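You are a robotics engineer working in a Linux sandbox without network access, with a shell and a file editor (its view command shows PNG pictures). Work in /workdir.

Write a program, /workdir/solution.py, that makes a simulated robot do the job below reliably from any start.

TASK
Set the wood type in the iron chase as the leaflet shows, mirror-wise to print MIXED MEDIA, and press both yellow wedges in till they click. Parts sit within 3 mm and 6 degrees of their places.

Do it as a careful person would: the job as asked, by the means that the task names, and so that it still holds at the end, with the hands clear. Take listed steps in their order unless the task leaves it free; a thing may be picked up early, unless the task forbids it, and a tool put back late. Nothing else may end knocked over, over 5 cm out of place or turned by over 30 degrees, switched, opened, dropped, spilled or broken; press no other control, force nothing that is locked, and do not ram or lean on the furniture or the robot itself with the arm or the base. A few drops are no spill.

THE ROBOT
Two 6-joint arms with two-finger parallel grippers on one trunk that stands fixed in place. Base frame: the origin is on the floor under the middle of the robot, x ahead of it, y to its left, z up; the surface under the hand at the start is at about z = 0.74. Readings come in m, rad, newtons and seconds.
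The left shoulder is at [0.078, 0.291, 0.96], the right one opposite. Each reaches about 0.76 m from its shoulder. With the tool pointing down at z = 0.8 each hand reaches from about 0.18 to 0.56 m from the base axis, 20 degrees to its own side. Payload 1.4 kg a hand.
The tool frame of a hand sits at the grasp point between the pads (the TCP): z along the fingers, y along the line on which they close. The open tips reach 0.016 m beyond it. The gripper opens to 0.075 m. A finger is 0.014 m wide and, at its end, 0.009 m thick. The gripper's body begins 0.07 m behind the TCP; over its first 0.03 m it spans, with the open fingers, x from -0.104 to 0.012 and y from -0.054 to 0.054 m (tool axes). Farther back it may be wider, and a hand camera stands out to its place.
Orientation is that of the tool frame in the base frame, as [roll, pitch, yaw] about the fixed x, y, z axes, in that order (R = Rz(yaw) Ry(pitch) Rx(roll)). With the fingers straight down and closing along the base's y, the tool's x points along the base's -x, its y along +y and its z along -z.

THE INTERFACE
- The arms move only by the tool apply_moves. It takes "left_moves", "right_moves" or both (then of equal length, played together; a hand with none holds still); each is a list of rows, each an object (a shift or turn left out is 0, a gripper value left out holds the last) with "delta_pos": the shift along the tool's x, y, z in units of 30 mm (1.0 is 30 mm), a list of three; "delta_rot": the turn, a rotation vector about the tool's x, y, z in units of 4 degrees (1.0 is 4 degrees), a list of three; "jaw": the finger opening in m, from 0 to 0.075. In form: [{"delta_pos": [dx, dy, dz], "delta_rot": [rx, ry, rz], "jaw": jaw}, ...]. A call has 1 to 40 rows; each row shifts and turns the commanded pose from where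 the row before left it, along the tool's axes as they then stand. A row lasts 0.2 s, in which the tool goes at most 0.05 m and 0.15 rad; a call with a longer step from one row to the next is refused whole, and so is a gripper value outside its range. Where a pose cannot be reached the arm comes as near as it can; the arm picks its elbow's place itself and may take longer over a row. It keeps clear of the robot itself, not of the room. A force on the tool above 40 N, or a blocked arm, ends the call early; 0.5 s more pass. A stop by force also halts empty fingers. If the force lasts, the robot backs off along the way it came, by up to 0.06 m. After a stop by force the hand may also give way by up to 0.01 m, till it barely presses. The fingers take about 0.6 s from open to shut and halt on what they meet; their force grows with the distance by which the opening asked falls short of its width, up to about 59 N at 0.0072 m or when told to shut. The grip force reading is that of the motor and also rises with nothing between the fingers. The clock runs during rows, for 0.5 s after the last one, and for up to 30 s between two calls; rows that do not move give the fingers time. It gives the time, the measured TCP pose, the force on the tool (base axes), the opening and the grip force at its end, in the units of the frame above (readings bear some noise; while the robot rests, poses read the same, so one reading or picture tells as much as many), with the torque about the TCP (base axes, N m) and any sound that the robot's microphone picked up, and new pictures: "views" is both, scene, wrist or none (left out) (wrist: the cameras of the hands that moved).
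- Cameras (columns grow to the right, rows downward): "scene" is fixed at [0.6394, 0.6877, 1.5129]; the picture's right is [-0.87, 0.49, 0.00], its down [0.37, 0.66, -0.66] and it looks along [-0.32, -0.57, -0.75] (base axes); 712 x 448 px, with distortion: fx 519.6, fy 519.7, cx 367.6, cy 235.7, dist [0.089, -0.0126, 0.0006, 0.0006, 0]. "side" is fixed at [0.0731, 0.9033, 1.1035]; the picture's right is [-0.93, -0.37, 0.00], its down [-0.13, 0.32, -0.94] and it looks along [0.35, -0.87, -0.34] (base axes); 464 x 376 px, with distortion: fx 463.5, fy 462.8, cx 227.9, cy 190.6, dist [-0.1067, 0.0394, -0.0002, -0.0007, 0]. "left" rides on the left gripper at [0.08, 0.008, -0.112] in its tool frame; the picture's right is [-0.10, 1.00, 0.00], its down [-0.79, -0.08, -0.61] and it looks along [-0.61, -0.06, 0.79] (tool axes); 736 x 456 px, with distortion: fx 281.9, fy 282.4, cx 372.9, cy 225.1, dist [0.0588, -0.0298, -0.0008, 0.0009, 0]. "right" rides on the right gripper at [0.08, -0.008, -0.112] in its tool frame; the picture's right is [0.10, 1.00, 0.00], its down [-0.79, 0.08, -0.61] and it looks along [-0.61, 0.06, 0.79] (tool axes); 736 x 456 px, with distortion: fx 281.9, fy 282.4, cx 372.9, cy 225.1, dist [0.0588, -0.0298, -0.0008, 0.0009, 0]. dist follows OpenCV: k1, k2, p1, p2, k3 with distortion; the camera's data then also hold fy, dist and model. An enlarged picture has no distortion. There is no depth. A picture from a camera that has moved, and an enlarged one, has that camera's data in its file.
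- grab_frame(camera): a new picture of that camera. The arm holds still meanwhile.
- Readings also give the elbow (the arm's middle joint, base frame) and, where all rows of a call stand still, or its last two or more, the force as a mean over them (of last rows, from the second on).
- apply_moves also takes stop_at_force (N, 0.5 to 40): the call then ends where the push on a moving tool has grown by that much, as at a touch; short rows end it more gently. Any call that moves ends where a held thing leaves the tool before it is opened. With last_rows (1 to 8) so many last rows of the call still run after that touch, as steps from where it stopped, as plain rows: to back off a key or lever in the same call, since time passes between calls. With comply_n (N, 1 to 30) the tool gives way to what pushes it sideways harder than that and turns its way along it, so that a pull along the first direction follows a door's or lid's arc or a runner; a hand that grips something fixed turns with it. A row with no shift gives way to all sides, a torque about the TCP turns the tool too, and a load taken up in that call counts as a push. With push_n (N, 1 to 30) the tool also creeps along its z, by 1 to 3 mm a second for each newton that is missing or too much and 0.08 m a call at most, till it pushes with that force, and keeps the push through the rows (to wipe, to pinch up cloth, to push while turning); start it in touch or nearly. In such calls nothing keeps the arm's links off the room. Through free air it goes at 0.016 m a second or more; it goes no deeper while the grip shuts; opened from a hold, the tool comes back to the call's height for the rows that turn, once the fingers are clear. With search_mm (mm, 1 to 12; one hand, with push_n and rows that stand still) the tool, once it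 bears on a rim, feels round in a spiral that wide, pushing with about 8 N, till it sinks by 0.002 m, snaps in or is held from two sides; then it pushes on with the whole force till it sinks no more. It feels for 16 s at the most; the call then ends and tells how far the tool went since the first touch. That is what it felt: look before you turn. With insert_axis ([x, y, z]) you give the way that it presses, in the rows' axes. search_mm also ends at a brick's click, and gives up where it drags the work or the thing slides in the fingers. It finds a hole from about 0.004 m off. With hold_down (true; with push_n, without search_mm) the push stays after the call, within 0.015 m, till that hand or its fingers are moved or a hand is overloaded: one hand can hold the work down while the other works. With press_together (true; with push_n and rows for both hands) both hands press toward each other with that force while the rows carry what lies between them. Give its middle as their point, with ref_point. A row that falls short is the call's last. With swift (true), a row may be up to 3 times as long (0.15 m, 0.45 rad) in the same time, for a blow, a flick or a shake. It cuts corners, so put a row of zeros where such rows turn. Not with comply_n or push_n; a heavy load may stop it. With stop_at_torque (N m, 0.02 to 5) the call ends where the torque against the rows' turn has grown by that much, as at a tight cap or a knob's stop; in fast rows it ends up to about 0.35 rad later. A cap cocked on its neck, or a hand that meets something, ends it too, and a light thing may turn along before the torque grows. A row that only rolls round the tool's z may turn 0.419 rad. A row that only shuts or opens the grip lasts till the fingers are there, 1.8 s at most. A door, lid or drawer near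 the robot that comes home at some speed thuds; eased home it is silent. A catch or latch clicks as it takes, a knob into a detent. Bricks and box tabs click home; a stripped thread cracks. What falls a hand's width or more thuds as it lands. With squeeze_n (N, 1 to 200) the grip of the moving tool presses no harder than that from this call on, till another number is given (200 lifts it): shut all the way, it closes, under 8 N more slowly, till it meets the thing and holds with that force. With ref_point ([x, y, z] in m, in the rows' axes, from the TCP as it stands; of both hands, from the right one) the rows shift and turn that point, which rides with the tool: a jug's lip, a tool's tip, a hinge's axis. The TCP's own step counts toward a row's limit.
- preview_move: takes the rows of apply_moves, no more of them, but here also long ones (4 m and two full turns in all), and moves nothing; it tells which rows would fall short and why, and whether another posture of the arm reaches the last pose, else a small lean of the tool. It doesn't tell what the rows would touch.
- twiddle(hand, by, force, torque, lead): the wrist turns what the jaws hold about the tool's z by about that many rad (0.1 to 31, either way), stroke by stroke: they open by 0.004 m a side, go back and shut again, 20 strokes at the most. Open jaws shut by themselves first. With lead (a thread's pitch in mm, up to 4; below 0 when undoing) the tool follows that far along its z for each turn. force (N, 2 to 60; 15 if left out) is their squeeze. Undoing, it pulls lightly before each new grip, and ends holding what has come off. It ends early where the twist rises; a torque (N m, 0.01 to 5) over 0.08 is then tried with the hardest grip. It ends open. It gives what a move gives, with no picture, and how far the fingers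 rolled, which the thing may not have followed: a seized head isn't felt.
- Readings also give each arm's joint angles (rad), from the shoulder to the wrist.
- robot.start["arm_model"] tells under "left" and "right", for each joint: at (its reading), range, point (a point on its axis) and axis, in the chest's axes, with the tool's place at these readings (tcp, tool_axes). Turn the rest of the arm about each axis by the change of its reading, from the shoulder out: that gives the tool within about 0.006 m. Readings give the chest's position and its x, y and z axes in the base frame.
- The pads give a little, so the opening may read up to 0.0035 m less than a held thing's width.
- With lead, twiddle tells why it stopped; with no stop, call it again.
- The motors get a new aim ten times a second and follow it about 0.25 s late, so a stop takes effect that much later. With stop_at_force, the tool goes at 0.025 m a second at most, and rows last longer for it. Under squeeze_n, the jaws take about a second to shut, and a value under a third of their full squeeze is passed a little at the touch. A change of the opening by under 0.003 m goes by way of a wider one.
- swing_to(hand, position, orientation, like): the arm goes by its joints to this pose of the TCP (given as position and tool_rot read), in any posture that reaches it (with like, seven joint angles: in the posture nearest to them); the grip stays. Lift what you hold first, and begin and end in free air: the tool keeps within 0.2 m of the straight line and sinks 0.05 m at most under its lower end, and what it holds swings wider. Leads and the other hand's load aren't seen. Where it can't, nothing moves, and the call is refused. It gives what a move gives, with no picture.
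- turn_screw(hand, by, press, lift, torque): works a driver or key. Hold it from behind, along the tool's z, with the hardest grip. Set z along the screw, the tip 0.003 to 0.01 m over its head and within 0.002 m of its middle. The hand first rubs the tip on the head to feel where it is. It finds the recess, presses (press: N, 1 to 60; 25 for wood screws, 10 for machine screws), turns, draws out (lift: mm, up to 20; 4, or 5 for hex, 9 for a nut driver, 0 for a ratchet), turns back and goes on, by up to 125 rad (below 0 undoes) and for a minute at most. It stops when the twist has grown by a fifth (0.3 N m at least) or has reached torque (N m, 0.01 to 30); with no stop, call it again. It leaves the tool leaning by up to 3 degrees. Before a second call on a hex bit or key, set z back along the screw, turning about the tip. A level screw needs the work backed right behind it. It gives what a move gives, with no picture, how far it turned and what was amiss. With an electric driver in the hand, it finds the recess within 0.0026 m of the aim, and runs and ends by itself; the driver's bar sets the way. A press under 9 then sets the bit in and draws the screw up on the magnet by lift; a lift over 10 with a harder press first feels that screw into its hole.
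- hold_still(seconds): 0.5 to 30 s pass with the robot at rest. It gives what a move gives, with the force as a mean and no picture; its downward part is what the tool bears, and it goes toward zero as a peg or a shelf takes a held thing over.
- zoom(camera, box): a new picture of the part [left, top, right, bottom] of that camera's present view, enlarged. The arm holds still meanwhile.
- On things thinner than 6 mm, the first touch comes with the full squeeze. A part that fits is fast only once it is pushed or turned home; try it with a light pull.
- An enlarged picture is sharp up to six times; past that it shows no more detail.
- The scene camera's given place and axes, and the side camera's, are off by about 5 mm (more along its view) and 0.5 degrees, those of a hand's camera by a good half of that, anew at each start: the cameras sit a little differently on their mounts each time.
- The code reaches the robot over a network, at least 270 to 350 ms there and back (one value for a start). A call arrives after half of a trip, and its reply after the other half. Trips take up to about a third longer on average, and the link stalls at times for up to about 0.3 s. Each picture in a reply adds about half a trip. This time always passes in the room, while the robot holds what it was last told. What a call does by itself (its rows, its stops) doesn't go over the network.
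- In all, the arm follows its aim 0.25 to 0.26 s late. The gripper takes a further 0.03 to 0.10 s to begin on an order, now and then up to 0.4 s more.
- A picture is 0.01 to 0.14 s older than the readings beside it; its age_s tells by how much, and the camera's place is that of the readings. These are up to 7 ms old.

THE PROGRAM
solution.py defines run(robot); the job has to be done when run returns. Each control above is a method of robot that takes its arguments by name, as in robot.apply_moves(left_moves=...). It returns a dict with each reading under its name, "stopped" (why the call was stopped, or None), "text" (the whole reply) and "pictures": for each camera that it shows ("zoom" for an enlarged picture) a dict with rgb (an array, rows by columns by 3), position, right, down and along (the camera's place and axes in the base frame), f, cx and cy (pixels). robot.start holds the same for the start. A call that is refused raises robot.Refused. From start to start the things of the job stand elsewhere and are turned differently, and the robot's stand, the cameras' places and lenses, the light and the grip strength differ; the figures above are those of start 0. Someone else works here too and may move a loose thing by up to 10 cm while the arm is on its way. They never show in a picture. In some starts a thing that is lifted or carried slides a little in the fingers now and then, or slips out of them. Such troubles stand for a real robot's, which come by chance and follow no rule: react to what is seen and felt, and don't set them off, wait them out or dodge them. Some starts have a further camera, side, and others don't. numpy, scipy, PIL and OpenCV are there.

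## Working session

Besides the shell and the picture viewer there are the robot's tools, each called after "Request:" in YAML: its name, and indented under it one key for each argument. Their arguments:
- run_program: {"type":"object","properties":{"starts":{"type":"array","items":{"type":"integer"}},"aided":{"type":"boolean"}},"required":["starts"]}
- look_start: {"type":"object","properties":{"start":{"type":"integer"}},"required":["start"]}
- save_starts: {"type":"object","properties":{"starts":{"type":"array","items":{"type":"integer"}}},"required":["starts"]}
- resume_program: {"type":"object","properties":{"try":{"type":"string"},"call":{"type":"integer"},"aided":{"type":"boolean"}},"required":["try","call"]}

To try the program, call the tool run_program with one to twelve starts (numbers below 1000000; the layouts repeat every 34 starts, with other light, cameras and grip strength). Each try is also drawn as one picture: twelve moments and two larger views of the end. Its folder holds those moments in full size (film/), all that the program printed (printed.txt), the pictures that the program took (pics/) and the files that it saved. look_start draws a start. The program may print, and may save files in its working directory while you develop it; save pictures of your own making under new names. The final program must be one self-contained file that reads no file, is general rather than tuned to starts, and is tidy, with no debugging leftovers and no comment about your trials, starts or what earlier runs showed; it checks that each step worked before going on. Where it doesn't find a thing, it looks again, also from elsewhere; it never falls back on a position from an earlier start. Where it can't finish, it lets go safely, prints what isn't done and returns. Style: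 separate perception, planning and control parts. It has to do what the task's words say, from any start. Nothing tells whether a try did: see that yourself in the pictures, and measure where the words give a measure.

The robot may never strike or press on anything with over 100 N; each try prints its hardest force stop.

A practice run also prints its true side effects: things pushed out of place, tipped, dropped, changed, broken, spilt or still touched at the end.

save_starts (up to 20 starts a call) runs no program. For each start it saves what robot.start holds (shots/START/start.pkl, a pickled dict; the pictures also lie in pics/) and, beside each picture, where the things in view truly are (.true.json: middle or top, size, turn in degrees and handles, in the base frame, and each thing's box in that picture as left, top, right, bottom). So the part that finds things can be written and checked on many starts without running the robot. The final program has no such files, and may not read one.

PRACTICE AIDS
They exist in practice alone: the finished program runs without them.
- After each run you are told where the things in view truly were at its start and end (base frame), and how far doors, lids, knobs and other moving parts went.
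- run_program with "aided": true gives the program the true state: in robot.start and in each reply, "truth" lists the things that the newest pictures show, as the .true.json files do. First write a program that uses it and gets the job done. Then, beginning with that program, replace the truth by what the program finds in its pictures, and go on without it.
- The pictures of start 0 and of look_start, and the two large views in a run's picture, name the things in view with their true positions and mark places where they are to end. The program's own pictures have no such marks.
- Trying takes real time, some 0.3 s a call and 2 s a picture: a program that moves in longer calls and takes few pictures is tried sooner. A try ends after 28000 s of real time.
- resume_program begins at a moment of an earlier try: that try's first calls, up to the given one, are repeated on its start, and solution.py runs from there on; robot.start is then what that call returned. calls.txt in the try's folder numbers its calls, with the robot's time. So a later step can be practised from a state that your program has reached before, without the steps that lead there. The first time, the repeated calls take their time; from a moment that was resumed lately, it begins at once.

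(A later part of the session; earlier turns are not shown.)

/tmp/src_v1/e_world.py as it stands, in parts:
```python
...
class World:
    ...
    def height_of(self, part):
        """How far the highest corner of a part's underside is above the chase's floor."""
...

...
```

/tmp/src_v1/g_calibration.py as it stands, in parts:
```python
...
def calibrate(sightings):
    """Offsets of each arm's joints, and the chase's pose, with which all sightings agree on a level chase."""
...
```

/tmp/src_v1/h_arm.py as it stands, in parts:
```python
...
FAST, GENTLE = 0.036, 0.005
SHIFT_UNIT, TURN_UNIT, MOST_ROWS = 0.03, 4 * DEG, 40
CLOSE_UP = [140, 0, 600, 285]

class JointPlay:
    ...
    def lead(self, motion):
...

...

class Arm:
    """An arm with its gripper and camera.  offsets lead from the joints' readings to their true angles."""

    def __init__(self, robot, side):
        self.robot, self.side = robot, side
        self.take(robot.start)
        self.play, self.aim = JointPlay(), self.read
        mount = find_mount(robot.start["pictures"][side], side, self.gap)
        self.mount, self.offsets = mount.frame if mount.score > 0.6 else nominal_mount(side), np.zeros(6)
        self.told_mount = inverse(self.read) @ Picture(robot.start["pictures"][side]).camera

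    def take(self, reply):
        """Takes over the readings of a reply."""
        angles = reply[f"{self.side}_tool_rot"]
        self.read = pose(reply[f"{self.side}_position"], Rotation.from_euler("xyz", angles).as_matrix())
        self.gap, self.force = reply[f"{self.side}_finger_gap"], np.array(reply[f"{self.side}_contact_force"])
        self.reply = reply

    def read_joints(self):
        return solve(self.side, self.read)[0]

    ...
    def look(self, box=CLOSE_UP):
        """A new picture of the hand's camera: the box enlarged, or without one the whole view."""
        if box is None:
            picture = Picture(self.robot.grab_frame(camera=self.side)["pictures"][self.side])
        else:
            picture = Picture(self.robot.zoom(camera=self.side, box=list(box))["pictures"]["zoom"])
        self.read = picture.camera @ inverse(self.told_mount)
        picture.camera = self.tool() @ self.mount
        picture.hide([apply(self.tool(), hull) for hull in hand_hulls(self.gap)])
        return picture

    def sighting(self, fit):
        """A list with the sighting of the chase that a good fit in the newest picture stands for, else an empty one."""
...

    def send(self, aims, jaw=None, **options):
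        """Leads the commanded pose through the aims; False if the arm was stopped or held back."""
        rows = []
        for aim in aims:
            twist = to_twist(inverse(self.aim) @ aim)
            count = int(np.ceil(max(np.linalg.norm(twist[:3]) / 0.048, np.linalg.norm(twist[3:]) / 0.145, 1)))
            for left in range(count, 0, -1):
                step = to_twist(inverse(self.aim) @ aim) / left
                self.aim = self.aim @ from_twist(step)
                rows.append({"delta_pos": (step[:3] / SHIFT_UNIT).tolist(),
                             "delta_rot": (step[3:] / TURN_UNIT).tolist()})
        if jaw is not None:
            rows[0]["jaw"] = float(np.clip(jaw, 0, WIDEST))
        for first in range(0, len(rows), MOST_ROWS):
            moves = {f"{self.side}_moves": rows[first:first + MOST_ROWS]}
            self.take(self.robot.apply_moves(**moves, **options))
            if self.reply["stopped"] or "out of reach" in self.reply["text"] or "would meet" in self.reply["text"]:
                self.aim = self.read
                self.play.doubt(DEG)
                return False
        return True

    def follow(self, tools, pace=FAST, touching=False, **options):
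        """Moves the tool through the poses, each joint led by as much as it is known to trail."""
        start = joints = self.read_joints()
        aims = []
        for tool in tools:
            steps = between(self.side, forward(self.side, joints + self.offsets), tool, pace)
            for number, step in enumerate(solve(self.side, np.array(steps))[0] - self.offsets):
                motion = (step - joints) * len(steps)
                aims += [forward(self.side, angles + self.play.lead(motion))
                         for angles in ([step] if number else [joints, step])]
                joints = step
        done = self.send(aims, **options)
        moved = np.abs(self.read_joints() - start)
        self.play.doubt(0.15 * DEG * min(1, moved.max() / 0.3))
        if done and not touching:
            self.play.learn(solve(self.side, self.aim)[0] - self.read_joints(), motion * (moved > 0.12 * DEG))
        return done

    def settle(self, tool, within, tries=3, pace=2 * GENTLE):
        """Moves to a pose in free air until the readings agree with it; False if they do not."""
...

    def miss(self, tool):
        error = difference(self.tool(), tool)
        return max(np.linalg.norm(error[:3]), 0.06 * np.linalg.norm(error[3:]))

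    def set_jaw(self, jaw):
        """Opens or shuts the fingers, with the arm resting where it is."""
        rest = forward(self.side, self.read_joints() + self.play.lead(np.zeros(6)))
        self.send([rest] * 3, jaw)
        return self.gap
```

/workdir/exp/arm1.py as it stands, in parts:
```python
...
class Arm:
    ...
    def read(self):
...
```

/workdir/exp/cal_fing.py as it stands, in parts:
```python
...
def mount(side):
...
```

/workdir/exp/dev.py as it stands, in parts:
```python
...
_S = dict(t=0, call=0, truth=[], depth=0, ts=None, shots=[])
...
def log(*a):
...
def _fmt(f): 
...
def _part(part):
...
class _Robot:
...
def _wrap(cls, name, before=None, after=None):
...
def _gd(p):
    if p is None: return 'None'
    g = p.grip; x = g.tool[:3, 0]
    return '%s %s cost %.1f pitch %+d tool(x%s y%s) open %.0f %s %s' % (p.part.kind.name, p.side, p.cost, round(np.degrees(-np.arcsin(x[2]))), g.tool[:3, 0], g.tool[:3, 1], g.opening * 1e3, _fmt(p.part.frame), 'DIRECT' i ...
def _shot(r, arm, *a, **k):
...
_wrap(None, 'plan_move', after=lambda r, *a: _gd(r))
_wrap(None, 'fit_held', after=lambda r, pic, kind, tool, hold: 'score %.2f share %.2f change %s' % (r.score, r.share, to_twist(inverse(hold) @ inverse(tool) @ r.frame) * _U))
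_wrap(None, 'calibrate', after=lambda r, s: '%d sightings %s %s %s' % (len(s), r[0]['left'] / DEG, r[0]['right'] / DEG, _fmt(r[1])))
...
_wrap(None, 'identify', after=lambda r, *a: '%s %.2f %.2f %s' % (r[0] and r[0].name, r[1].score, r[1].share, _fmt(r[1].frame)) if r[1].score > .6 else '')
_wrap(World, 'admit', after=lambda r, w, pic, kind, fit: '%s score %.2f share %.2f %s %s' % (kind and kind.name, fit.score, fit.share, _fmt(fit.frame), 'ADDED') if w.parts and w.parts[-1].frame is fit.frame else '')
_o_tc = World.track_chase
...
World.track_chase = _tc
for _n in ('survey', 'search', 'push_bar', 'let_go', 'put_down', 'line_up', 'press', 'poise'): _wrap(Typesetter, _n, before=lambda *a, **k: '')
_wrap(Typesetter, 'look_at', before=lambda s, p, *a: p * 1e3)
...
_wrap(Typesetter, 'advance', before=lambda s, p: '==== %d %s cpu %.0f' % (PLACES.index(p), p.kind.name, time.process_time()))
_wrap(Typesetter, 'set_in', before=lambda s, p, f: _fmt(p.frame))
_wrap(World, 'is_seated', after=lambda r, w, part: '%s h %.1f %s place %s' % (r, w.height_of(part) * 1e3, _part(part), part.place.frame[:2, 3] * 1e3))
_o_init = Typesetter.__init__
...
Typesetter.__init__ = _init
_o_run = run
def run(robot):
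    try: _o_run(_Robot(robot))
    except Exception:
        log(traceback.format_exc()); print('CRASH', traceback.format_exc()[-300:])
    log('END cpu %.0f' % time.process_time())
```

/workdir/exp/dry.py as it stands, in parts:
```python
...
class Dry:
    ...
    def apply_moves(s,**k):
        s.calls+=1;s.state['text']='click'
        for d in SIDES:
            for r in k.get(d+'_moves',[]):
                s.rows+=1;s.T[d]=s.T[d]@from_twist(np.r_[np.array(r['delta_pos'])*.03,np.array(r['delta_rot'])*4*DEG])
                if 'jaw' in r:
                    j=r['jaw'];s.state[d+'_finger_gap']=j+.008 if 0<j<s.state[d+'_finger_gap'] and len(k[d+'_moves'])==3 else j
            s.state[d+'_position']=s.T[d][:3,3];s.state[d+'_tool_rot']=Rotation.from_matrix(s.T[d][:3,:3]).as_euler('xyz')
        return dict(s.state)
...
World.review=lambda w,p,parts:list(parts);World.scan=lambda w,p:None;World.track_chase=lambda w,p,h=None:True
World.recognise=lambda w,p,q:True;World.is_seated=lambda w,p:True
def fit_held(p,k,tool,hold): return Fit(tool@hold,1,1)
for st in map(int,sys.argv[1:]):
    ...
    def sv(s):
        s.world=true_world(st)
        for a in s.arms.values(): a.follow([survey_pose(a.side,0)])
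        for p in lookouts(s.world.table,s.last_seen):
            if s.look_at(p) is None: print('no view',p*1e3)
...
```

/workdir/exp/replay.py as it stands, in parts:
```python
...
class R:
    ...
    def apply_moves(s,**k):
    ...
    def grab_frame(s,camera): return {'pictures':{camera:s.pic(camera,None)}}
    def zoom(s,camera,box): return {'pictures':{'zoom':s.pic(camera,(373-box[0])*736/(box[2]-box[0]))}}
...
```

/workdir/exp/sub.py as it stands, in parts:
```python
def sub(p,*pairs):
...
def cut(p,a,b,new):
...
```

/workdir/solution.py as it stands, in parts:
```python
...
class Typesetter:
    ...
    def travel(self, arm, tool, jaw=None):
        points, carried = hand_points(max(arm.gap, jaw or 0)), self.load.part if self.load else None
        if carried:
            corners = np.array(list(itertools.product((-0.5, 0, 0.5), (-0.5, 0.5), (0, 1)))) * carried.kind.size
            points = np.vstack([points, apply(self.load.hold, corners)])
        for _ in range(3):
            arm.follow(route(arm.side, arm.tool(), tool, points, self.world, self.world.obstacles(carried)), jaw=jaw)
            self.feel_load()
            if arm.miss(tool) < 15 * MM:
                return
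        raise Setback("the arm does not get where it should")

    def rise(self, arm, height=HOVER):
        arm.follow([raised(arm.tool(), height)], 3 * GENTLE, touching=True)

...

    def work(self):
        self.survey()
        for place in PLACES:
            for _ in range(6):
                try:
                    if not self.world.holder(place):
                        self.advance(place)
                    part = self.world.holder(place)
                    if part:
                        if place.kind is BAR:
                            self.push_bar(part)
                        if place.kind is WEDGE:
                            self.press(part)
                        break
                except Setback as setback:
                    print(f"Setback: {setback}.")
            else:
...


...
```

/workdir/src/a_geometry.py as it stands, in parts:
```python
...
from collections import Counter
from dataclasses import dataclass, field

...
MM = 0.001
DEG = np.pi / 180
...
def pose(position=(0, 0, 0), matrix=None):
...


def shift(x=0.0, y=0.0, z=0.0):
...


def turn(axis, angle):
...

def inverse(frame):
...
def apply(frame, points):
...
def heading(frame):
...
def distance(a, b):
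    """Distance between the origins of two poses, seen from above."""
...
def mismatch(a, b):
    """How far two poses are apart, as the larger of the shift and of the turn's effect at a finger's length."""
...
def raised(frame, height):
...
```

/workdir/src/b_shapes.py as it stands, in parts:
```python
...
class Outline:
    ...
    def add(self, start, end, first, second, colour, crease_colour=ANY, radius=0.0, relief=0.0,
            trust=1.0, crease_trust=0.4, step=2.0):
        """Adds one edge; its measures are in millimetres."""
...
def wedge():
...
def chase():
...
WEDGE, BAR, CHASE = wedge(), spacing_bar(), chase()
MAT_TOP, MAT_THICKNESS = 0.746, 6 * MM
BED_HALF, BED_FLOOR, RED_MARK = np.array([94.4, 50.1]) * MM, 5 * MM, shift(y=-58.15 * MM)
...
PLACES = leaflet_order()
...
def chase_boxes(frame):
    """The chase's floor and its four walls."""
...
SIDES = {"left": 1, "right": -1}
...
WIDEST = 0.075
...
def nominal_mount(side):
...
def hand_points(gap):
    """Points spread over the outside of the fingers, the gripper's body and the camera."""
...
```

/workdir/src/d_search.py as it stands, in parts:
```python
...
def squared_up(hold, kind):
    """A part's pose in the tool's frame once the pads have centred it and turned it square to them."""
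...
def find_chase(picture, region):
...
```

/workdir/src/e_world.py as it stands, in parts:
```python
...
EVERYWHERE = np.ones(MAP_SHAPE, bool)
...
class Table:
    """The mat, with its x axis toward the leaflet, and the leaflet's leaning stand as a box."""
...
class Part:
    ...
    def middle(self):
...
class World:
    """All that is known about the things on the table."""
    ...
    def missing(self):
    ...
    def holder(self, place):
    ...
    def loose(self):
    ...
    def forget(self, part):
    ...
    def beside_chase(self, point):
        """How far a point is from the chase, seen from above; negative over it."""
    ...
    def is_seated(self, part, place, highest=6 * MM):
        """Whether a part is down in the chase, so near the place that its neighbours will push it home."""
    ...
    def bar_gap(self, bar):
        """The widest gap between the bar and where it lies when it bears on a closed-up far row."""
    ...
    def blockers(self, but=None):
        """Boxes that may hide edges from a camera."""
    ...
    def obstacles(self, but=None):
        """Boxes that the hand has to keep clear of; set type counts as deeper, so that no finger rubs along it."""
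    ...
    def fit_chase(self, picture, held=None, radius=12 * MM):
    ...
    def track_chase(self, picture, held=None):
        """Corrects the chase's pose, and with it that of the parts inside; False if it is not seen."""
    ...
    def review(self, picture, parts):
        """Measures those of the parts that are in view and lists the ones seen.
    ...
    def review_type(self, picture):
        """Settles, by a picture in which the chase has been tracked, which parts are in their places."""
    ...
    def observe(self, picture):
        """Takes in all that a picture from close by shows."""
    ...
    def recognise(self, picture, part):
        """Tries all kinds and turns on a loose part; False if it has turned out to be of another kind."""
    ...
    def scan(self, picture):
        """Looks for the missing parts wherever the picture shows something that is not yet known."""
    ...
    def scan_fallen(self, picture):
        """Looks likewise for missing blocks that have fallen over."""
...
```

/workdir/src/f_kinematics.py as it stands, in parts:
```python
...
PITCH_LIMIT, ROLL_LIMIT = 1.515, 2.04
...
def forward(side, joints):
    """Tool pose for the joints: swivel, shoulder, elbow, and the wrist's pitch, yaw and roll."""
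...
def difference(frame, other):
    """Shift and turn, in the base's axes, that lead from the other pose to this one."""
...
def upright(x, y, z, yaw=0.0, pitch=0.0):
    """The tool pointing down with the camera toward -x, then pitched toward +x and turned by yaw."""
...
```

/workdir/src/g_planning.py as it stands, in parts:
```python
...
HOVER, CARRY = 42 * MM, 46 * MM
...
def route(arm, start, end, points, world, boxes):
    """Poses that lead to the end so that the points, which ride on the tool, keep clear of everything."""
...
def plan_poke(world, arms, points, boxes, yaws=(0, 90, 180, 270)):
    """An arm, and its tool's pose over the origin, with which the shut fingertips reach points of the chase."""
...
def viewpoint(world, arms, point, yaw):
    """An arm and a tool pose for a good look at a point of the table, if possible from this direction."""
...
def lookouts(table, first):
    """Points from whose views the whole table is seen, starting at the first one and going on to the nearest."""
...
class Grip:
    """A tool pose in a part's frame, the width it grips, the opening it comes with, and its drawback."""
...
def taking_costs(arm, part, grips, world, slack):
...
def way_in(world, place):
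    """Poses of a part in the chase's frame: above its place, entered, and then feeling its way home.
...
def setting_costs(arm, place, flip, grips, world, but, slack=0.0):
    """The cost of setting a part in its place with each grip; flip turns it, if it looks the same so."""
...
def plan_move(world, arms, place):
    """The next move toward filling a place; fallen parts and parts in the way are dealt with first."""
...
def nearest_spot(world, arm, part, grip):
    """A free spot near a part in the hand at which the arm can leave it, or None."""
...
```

```bash
cd /workdir; export OMP_NUM_THREADS=1 OPENBLAS_NUM_THREADS=1; python3 - <<'E'
exec(open('/workdir/exp/sub.py').read())
sub('h_arm.py','''class Arm:
    """An arm with its gripper and camera.  offsets lead from the joints' readings to their true angles."""

    def __init__(self, robot, side):
        self.robot, self.side = robot, side
        self.take(robot.start)
''','''class Arm(Linkage):
    """An arm with its gripper and camera; clicks counts those heard during its calls."""

    def __init__(self, robot, side):
        super().__init__(side, np.zeros(6))
        self.robot, self.clicks = robot, 0
        self.take(robot.start)
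''','''        self.mount, self.offsets = mount.frame if mount.score > 0.6 else nominal_mount(side), np.zeros(6)
''','''        self.mount = mount.frame if mount.score > 0.6 else nominal_mount(side)
''','''        self.gap, self.force = reply[f"{self.side}_finger_gap"], np.array(reply[f"{self.side}_contact_force"])
        self.reply = reply
''','''        self.gap = reply[f"{self.side}_finger_gap"]

    def call(self, control, **arguments):
        reply = getattr(self.robot, control)(**arguments)
        self.clicks += any(sound in str(reply.get("heard")) for sound in ("snap", "click"))
        return reply
''','self.robot.grab_frame(camera=self.side)','self.call("grab_frame", camera=self.side)','self.robot.zoom(camera=self.side, box=list(box))','self.call("zoom", camera=self.side, box=list(box))',
'def send(self, aims, jaw=None, **options):','def send(self, aims, jaw=None):',
'''            moves = {f"{self.side}_moves": rows[first:first + MOST_ROWS]}
            self.take(self.robot.apply_moves(**moves, **options))
            if self.reply["stopped"] or "out of reach" in self.reply["text"] or "would meet" in self.reply["text"]:
''','''            reply = self.call("apply_moves", **{f"{self.side}_moves": rows[first:first + MOST_ROWS]})
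            self.take(reply)
            if reply["stopped"] or "out of reach" in reply["text"] or "would meet" in reply["text"]:
''','touching=False, **options):','touching=False, jaw=None):','done = self.send(aims, **options)','done = self.send(aims, jaw)',
'''                aims += [forward(self.side, angles + self.play.lead(motion))
                         for angles in ([step] if number else [joints, step])]
''','''                aims += [self.aim_for(angles, motion) for angles in ([step] if number else [joints, step])]
''','''    def follow(self''','''    def aim_for(self, joints, motion):
        return forward(self.side, np.clip(joints + self.play.lead(motion), -JOINT_STOPS, JOINT_STOPS))

    def follow(self''','''        rest = forward(self.side, self.read_joints() + self.play.lead(np.zeros(6)))
        self.send([rest] * 3, jaw)
''','''        self.send([self.aim_for(self.read_joints(), np.zeros(6))] * 3, jaw)
''','''        error = difference(self.tool(), tool)
        return max(np.linalg.norm(error[:3]), 0.06 * np.linalg.norm(error[3:]))
''','''        return mismatch(self.tool(), tool)
''','CLOSE_UP = [','JOINT_STOPS = np.array([np.inf, np.inf, np.inf, PITCH_LIMIT, np.inf, ROLL_LIMIT])\nCLOSE_UP = [')
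E
cat > src/i_job.py <<'E'


# ======================================================================================
# Control: the job
# ======================================================================================

SURVEY = ((0.27, 0.40, 0.99, 5), (0.30, 0.10, 0.98, -10), (0.36, 0.22, 0.95, -25), (0.30, 0.0, 0.95, -30))
TILES, WIDE_VIEW = ([20, 0, 400, 236], [336, 0, 716, 236]), [70, 0, 666, 369]
SQUEEZE, LET_GO = 9 * MM, 14 * MM
PATIENCE = 24


class Setback(Exception):
    """A step has gone wrong in a way that a new look and a new plan may mend."""


class Stuck(Exception):
    """The job cannot be carried on."""


def survey_pose(side, number):
    x, y, z, yaw = SURVEY[number]
    return upright(x, SIDES[side] * y, z, SIDES[side] * yaw * DEG)


def view_for(kind):
    return WIDE_VIEW if kind is BAR else CLOSE_UP


@dataclass
class Load:
    """A part in a hand: the width that the fingers hold, and its pose in the tool's frame."""
    arm: Arm
    part: Part
    width: float
    hold: np.ndarray

    def tool_for(self, frame):
        return frame @ inverse(self.hold)

    def grip(self):
        return Grip(inverse(self.hold), self.width, self.width + LET_GO)

    def points(self):
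        """Points of the part in the tool's frame, lowered by as much as it may droop."""
        points = apply(self.hold, self.part.kind.points())
        return points + 0.2 * np.abs(points[:, :1]) * Z


class Typesetter:
    def __init__(self, robot):
        self.arms = [Arm(robot, side) for side in SIDES]
        self.world, self.load, self.clicked = None, None, set()
        self.last_seen, self.sought_in_vain = np.array([0.4, 0.0]), Counter()

    # ---- getting about ----

    def make_way_for(self, arm):
        for other in self.arms:
            if other is not arm:
                self.park(other)

    def park(self, arm):
        if arm.miss(survey_pose(arm.side, 0)) > 0.04:
            self.travel(arm, survey_pose(arm.side, 0))

    def travel(self, arm, tool, jaw=None):
        points, load = hand_points(max(arm.gap, jaw or 0)), self.load
        if load:
            points = np.vstack([points, load.points()])
        for _ in range(3):
            arm.follow(route(arm, arm.tool(), tool, points, self.world, self.world.obstacles(load and load.part)), jaw=jaw)
            self.feel_load()
            if arm.miss(tool) < 15 * MM:
                return
            self.rise(arm, 20 * MM)
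        raise Setback("the arm does not get where it should")

    def rise(self, arm, height=HOVER):
        arm.follow([raised(arm.tool(), height)], 3 * GENTLE, touching=True)

    # ---- looking ----

    def survey(self):
        """Calibrates both arms on the chase, from afar and then from close by, and takes stock of the table."""
        shots, sightings = [], []
        for arm in self.arms:
            arm.follow([survey_pose(arm.side, 0)])
        for arm in self.arms:
            for number in range(len(SURVEY)):
                if number < 2 or not any(seen.side == arm.side for seen in sightings):
                    arm.follow([survey_pose(arm.side, number)])
                    pictures = [arm.look(box) for box in (None, *TILES)]
                    shots.append((arm, arm.read_joints(), pictures))
                    sightings += arm.sighting(find_chase(pictures[0], EVERYWHERE))
            arm.follow([survey_pose(arm.side, 0)])
        if not sightings:
            raise Stuck("the chase is nowhere to be seen")
        self.adjust(shots, sightings)
        for arm in self.arms:
            found = plan_poke(self.world, [arm], [25 * MM * Z], [], (0, 180))
            if found:
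                self.make_way_for(arm)
                self.travel(arm, self.world.chase @ shift(z=50 * MM) @ found[1])
                sightings += 3 * arm.sighting(self.world.fit_chase(arm.look(WIDE_VIEW), radius=20 * MM))
        self.adjust(shots, sightings)
        for _, _, (_, *tiles) in shots:
            for picture in tiles:
                self.world.scan(picture)

    def adjust(self, shots, sightings):
        """Sets the arms' offsets by the sightings, and builds the world anew from the (arm, joints, pictures) shots."""
        offsets, frame = calibrate(sightings)
        for arm, joints, pictures in shots:
            arm.offsets = offsets[arm.side]
            for picture in pictures:
                picture.camera = forward(arm.side, joints + arm.offsets) @ arm.mount
        self.world = World(Table([pictures[0] for _, _, pictures in shots]), frame)

    def look_at(self, point, yaw=0.0, box=CLOSE_UP):
        """A picture of the table around the point, or None if no arm can take one."""
        found = viewpoint(self.world, self.arms, point, yaw)
        if not found:
            return None
        arm, tool = found
        self.make_way_for(arm)
        self.travel(arm, tool, WIDEST)
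        return arm.look(box)

    def search(self, needed):
        """Looks over the table for the missing parts, and from other sides too while the needed kind is not found."""
        world = self.world
        for yaw in (0, 60 * DEG, -60 * DEG):
            for point in lookouts(world.table, self.last_seen):
                picture = world.missing() and self.look_at(point, yaw)
                if picture:
                    world.observe(picture)
                    world.scan_fallen(picture)
            if needed not in world.missing() or any(part.kind is needed for part in world.loose()):
                self.sought_in_vain = world.missing()
                return
        raise Stuck(f"no {needed.name} is to be seen")

    def find_chase_again(self, arm, picture):
        """Tracks the chase in the picture, or else from higher up."""
        held = self.load and self.load.part
        if not self.world.track_chase(picture, held):
            self.rise(arm, 0.06)
            if not any(self.world.track_chase(arm.look(box), held) for box in (WIDE_VIEW, None)):
                raise Setback("the chase is not where it was")

    def confirm(self, arm, part, afresh=False):
        """Measures a part from close by, afresh also its kind and its neighbours; gives how far off it was."""
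        world, picture, expected = self.world, arm.look(view_for(part.kind)), part.frame
        self.last_seen, part.quality = part.middle()[:2], 0.0
        if world.beside_chase(part.middle()) < 0.04:
            world.track_chase(picture)
        if afresh:
            world.review(picture, [other for other in world.loose()
                                   if other is not part and distance(other.frame, part.frame) < 0.12])
            if not world.recognise(picture, part):
                raise Setback(f"what seemed a {part.kind.name} is something else")
        if not world.review(picture, [part]):
            world.forget(part)
            world.scan(picture)
            raise Setback(f"the {part.kind.name} is not where it was")
        return mismatch(expected, part.frame)

    def proofread(self):
        """Looks over both halves of the chase."""
        for x in (0.045, -0.045):
            picture = self.look_at(apply(self.world.chase, (x, 0, 0))[:2])
            if picture:
                self.world.observe(picture)

    # ---- holding ----

    def feel_load(self):
        """Notices by the fingers' opening when the part in the hand has been lost."""
        load = self.load
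        if load and load.arm.gap < load.width - 5.5 * MM:
            self.last_seen, self.load = load.arm.tool()[:2, 3], None
            self.world.forget(load.part)
            self.rise(load.arm, 25 * MM)
            raise Setback(f"the {load.part.kind.name} has slipped from the fingers")

    def see_load(self):
        """Measures how the part sits in the fingers, and gives the picture."""
        load = self.load
        picture = load.arm.look(view_for(load.part.kind))
        fit = fit_held(picture, load.part.kind, load.arm.tool(), load.hold, self.world.blockers(load.part))
        if fit.score > 0.55:
            load.hold = inverse(load.arm.tool()) @ fit.frame
        load.part.frame = load.arm.tool() @ load.hold
        return picture

    def take(self, plan):
        arm, part, grip = plan.arm, plan.part, plan.grip
        self.make_way_for(arm)
        self.travel(arm, raised(part.frame @ grip.tool, HOVER), grip.opening)
        moved = self.confirm(arm, part, afresh=True)
        if moved > 14 * MM or np.isinf(taking_costs(arm, part, [grip], self.world, 1.3)[0]):
            raise Setback(f"the {part.kind.name} lies otherwise than thought")
        part.failed_grips.append(grip.tool)
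        try:
            self.close_on(arm, part, grip)
        except Setback:
            arm.set_jaw(grip.opening)
            self.rise(arm)
            raise
        self.load, part.place = Load(arm, part, grip.width, squared_up(inverse(arm.tool()) @ part.frame, part.kind)), None
        self.rise(arm, CARRY)
        self.feel_load()
        self.see_load()

    def close_on(self, arm, part, grip):
        arm.settle(raised(part.frame @ grip.tool, 16 * MM), 4 * MM)
        if self.confirm(arm, part) > 8 * MM:
            raise Setback(f"the {part.kind.name} lies otherwise than thought")
        arm.settle(part.frame @ grip.tool, 2 * MM, pace=GENTLE)
        if arm.miss(part.frame @ grip.tool) > 4.5 * MM:
            raise Setback(f"the fingers do not get around the {part.kind.name}")
        if abs(arm.set_jaw(grip.width - SQUEEZE) - grip.width + 1.5 * MM) > 3 * MM:
            raise Setback(f"the fingers have missed the {part.kind.name}")

    def let_go(self):
        load = self.load
        load.part.frame, load.part.quality, self.load = load.arm.tool() @ load.hold, 0.0, None
        self.last_seen = load.part.middle()[:2]
        load.arm.set_jaw(load.width + LET_GO)
        self.rise(load.arm)

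    def put_down(self, spot):
        load, part = self.load, self.load.part
        self.travel(load.arm, raised(load.tool_for(spot), CARRY))
        self.see_load()
        load.arm.follow([raised(load.tool_for(spot), 12 * MM)], 2 * GENTLE)
        load.arm.follow([raised(load.tool_for(spot), -5 * MM)], GENTLE, touching=True)
        self.feel_load()
        self.let_go()
        stance = part.frame @ part.stance()[0]
        part.frame = shift(*stance[:2, 3], MAT_TOP) @ turn(Z, heading(stance)) @ inverse(part.stance()[0])
        self.confirm(load.arm, part)

    def unload(self):
        """Puts the part in the hand down on a free spot nearby."""
        load = self.load
        load.part.frame = load.arm.tool() @ load.hold
        spot = nearest_spot(self.world, load.arm, load.part, load.grip())
        if spot is None:
            raise Setback(f"there is no room to put the {load.part.kind.name} down")
        self.put_down(spot)

    def line_up(self, place, flip, planned):
        """Brings the part in the hand over its place, by sight."""
        load, world = self.load, self.world
        for _ in range(4):
            self.find_chase_again(load.arm, self.see_load())
            if mismatch(load.grip().tool, planned.tool) > 5 * MM and np.isinf(
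                    setting_costs(load.arm, place, flip, [load.grip()], world, load.part, 1.3)[0]):
                raise Setback(f"the {load.part.kind.name} has shifted in the fingers")
            tool = load.tool_for(world.chase @ way_in(world, place)[0] @ flip)
            seen_from = load.arm.miss(tool)
            if seen_from > 30 * MM:
                self.travel(load.arm, raised(tool, 12 * MM))
            elif seen_from > 2 * MM:
                load.arm.settle(tool, 2 * MM)
            self.feel_load()
            if seen_from < 20 * MM and load.arm.miss(tool) < 3.5 * MM:
                return
        raise Setback(f"the {load.part.kind.name} cannot be lined up with its place")

    def set_in(self, place, flip, planned):
        load, world, clicks = self.load, self.world, self.load.arm.clicks

        def tools():
            return [load.tool_for(world.chase @ frame @ flip) for frame in way_in(world, place)]

        self.travel(load.arm, raised(tools()[0], 12 * MM))
        for _ in range(3):
            self.line_up(place, flip, planned)
            load.arm.follow(tools()[1:], GENTLE, touching=True)
            self.feel_load()
            world.track_chase(self.see_load(), load.part)
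            if place.kind is WEDGE and load.arm.clicks > clicks:
                self.clicked.add(place)
            if place in self.clicked or world.is_seated(load.part, place, 8.5 * MM):
                break
            load.arm.follow([raised(load.arm.tool(), 15 * MM), tools()[0]], 2 * GENTLE, touching=True)
        else:
            raise Setback(f"the {load.part.kind.name} does not go in")
        self.let_go()
        load.part.place = place
        self.inspect(load.arm, load.part)

    def inspect(self, arm, part):
        """Checks that a part which has just been handled sits in its place, and the type around it too."""
        place, picture = part.place, arm.look(view_for(part.kind))
        self.find_chase_again(arm, picture)
        part.quality = 0.0
        self.world.review_type(picture)
        if not self.world.holder(place):
            raise Setback(f"the {part.kind.name} does not sit right")

    # ---- pushing ----

    def poise(self, points, boxes):
        """Brings shut fingertips over the first of some points of the chase; gives the arm and a tool pose for each."""
        found = plan_poke(self.world, self.arms, points, boxes)
        if not found:
            raise Stuck("no hand reaches into the chase")
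        arm, way = found
        over = shift(*points[0][:2], 42 * MM) @ way
        self.make_way_for(arm)
        self.travel(arm, raised(self.world.chase @ over, 20 * MM), 0.0)
        if arm.gap > 3 * MM and arm.set_jaw(0.0) > 3 * MM:
            raise Stuck("the fingers do not shut")
        for _ in range(2):
            self.find_chase_again(arm, arm.look(WIDE_VIEW))
            arm.settle(self.world.chase @ over, 2 * MM)
        return arm, [self.world.chase @ pose(point) @ way for point in points]

    def push_bar(self, bar):
        """Pushes the bar up against the far row."""
        lying = inverse(self.world.chase) @ bar.frame
        start = (lying[1, 3] - BAR.size[1] / 2 - BED_HALF[1]) / 2
        points = [np.array([0, y, BED_FLOOR + 5 * MM]) for y in (start, bar.place.frame[1, 3] - 17 * MM)]
        arm, (down, near) = self.poise(points, self.world.obstacles(bar))
        arm.follow([down, pose(self.world.chase[:3, 1] * 14 * MM) @ near], GENTLE, touching=True)
        arm.follow([down, raised(down, 0.055)], 2 * GENTLE, touching=True)
        arm.set_jaw(WIDEST)
        bar.frame = self.world.chase @ bar.place.frame
        self.inspect(arm, bar)

    def press(self, wedge):
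        """Presses a wedge down, harder and harder, until it clicks."""
        top = apply(inverse(self.world.chase) @ wedge.frame, WEDGE.size * Z) - 1.5 * MM * X
        arm, (touch,) = self.poise([top], chase_boxes(self.world.chase))
        clicks = arm.clicks
        for depth in (12, 22, 35, 50):
            if arm.clicks == clicks:
                arm.follow([raised(touch, -depth * MM)], GENTLE, touching=True)
        arm.follow([raised(touch, HOVER)], 3 * GENTLE, touching=True)
        if arm.clicks > clicks:
            self.clicked.add(wedge.place)
        arm.set_jaw(WIDEST)
        self.inspect(arm, wedge)

    # ---- the whole job ----

    def is_done(self, place):
        part = self.world and self.world.holder(place)
        if part and place.kind is BAR:
            beside = sum(other.row == "near" and bool(self.world.holder(other)) for other in PLACES)
            return beside > 2 or self.world.bar_gap(part) < (4 if beside else 2) * MM
        return bool(part) and (place.kind is not WEDGE or place in self.clicked)

    def advance(self, place):
        """One step toward getting a place done."""
        world, part = self.world, self.world.holder(place)
        if part:
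            return self.push_bar(part) if place.kind is BAR else self.press(part)
        if any(locked.row == place.row for locked in self.clicked if locked is not place):
            raise Stuck(f"the {place.kind.name} is amiss in a row that is locked")
        if world.missing() - self.sought_in_vain or not any(other.kind is place.kind for other in world.loose()):
            return self.search(place.kind)
        plan = plan_move(world, self.arms, place)
        if plan is None:
            raise Stuck(f"the {place.kind.name} is out of reach")
        self.take(plan)
        if plan.spot is None:
            self.set_in(place, plan.flip, plan.grip)
        else:
            self.put_down(plan.spot)
        plan.part.failed_grips.pop()

    def complete(self, places):
        """Works at the places, in their order, until a last look finds them all done."""
        most, patience = 0, PATIENCE
        while patience:
            due = [place for place in places if not self.is_done(place)]
            try:
                if self.load:
                    self.unload()
                elif due:
                    self.advance(due[0])
                else:
                    self.proofread()
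                    if all(map(self.is_done, places)):
                        return
            except Setback as setback:
                print(f"Setback: {setback}.")
            done = sum(map(self.is_done, places))
            most, patience = (done, PATIENCE) if done > most else (most, patience - 1)
        raise Stuck("the work makes no headway")

    def withdraw(self):
        """Empties the hands and takes them away from the work."""
        steps = [self.unload] * 2 * bool(self.load) + [partial(self.park, arm) for arm in self.arms if self.world]
        for step in steps:
            with suppress(Setback):
                if self.load or step != self.unload:
                    step()

    def work(self):
        try:
            self.survey()
            self.complete([place for place in PLACES if place.kind is not WEDGE])
            self.complete(PLACES)
        except (Setback, Stuck) as reason:
            undone = ", ".join(f"{place.kind.name} ({place.row} row)" for place in PLACES if not self.is_done(place))
            print(f"Stopped, since {reason}. Not done: {undone}.")
        self.withdraw()


def run(robot):
    Typesetter(robot).work()
E
python3 - <<'E'
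exec(open('/workdir/exp/sub.py').read())
cut('i_job.py','        steps = [self.unload] * 2','    def work(self)','''        for _ in range(3):
            with suppress(Setback):
                if self.load:
                    self.unload()
        for arm in self.arms if self.world else []:
            with suppress(Setback):
                self.park(arm)

''')
sub('a_geometry.py','from dataclasses','from contextlib import suppress\nfrom dataclasses')
sub('exp/dev.py','p.part.kind.name, p.side,','p.part.kind.name, p.arm.side,','lambda r, pic, kind, tool, hold:','lambda r, pic, kind, tool, hold, *a:',
"lambda r, w, pic, kind, fit:","lambda r, w, pic, kind, fit, *a:","lambda s, p, f: _fmt(p.frame)","lambda s, p, *a: _fmt(p.frame)",
"for _n in ('survey', 'search', 'push_bar', 'let_go', 'put_down', 'line_up', 'press', 'poise')","for _n in ('survey', 'search', 'push_bar', 'let_go', 'put_down', 'line_up', 'press', 'proofread', 'unload')",
"_wrap(World, 'is_seated', after=lambda r, w, part: '%s h %.1f %s place %s' % (r, w.height_of(part) * 1e3, _part(part), part.place.frame[:2, 3] * 1e3))",
"""_wrap(Typesetter, 'inspect', after=lambda r, s, arm, part: '%s place %s' % (_part(part), part.place and part.place.frame[:2, 3] * 1e3))
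_wrap(World, 'forget', after=lambda r, w, part: _part(part))
_wrap(None, 'identify_fallen', after=lambda r, pic, pt, kind, *a: '%s %.2f %.2f %s z%s' % (kind.name, r.score, r.share, _fmt(r.frame), r.frame[:3, 2]) if r.score > .55 else '')
_o_rt = World.review_type
def _rt(w, pic):
    before = {p: p.place for p in w.parts}; _o_rt(w, pic)
    for p in w.parts:
        if before.get(p) is not p.place: log('PLACE', p.place and PLACES.index(p.place), _part(p))
World.review_type = _rt""",
"""_o_run = run
def run(robot):
    try: _o_run(_Robot(robot))
""","""_o_run = run
_o_survey = Typesetter.survey
def _survey(s):
    _o_survey(s)
    if _S.get('resumed'): s.proofread()
Typesetter.survey = _survey
def run(robot):
    robot = _Robot(robot)
    if 'left' not in robot.start.get('pictures', {}):
        _S['resumed'] = True; robot.start = dict(robot.start, pictures={s: robot.grab_frame(camera=s)['pictures'][s] for s in SIDES})
    try: _o_run(robot)
""")
sub('exp/dry.py',"s.state['text']='click'","s.state['text']='';s.state['heard']='snap' if s.state.get('left_finger_gap')==0 or s.state.get('right_finger_gap')==0 else None",
"World.is_seated=lambda w,p:True","World.is_seated=lambda w,*p:True;World.review_type=lambda w,p:None;World.observe=lambda w,p:None",
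"def fit_held(p,k,tool,hold)","def fit_held(p,k,tool,hold,b)","s.arms.values()","s.arms")
E
python3 exp/dry.py 0 4; python3 build.py exp/dev.py; python3 exp/replay.py 012_start0 60; tail -12 /tmp/log.txt | cut -c1-200
```

```text
0 rows 1734 calls 216 pics 119 cpu 29
4 rows 2142 calls 278 pics 150 cpu 42
2209 lines
limit reached, cpu 97
#94 track_chase True [-1.7 1.5 -0.4 0.3 -0.2 0.3] letter X inchase(76.6 29.6 6.3 | -1.2 0.9 y-0.4)
#95 . move l 11 gap 39.0 F [0.2, 0.1, 0.2]
#95 line_up
#96 fit_held -> score 0.90 share 0.89 change [0. -0. -0. -0. 0. -0.]
#96 fit_chase -> score 0.91 share 0.70
#96 track_chase True [1.7 -1.5 0.4 -0.3 0.2 -0.3] letter X inchase(16.0 23.1 42.4 | -0.1 0.3 y0.2)
#97 . move l 2 gap 39.0 F [0.2, 0.1, 0.2]
#97 settle -> True [-0.1 0. -0.1 0. 0. 0. ]
#98 . move l 17 gap 39.0 F [0.2, 0.1, 0.2]
#99 fit_held -> score 0.33 share 0.78 change [-4. -0.3 -0.2 1. 0.9 -1.3]
#99 fit_chase -> score 0.87 share 0.37
#99 track_chase True [-1.7 1.5 -0.4 0.3 -0.2 0.3] letter X inchase(76.6 29.6 6.3 | -1.3 0.9 y-0.4)
```

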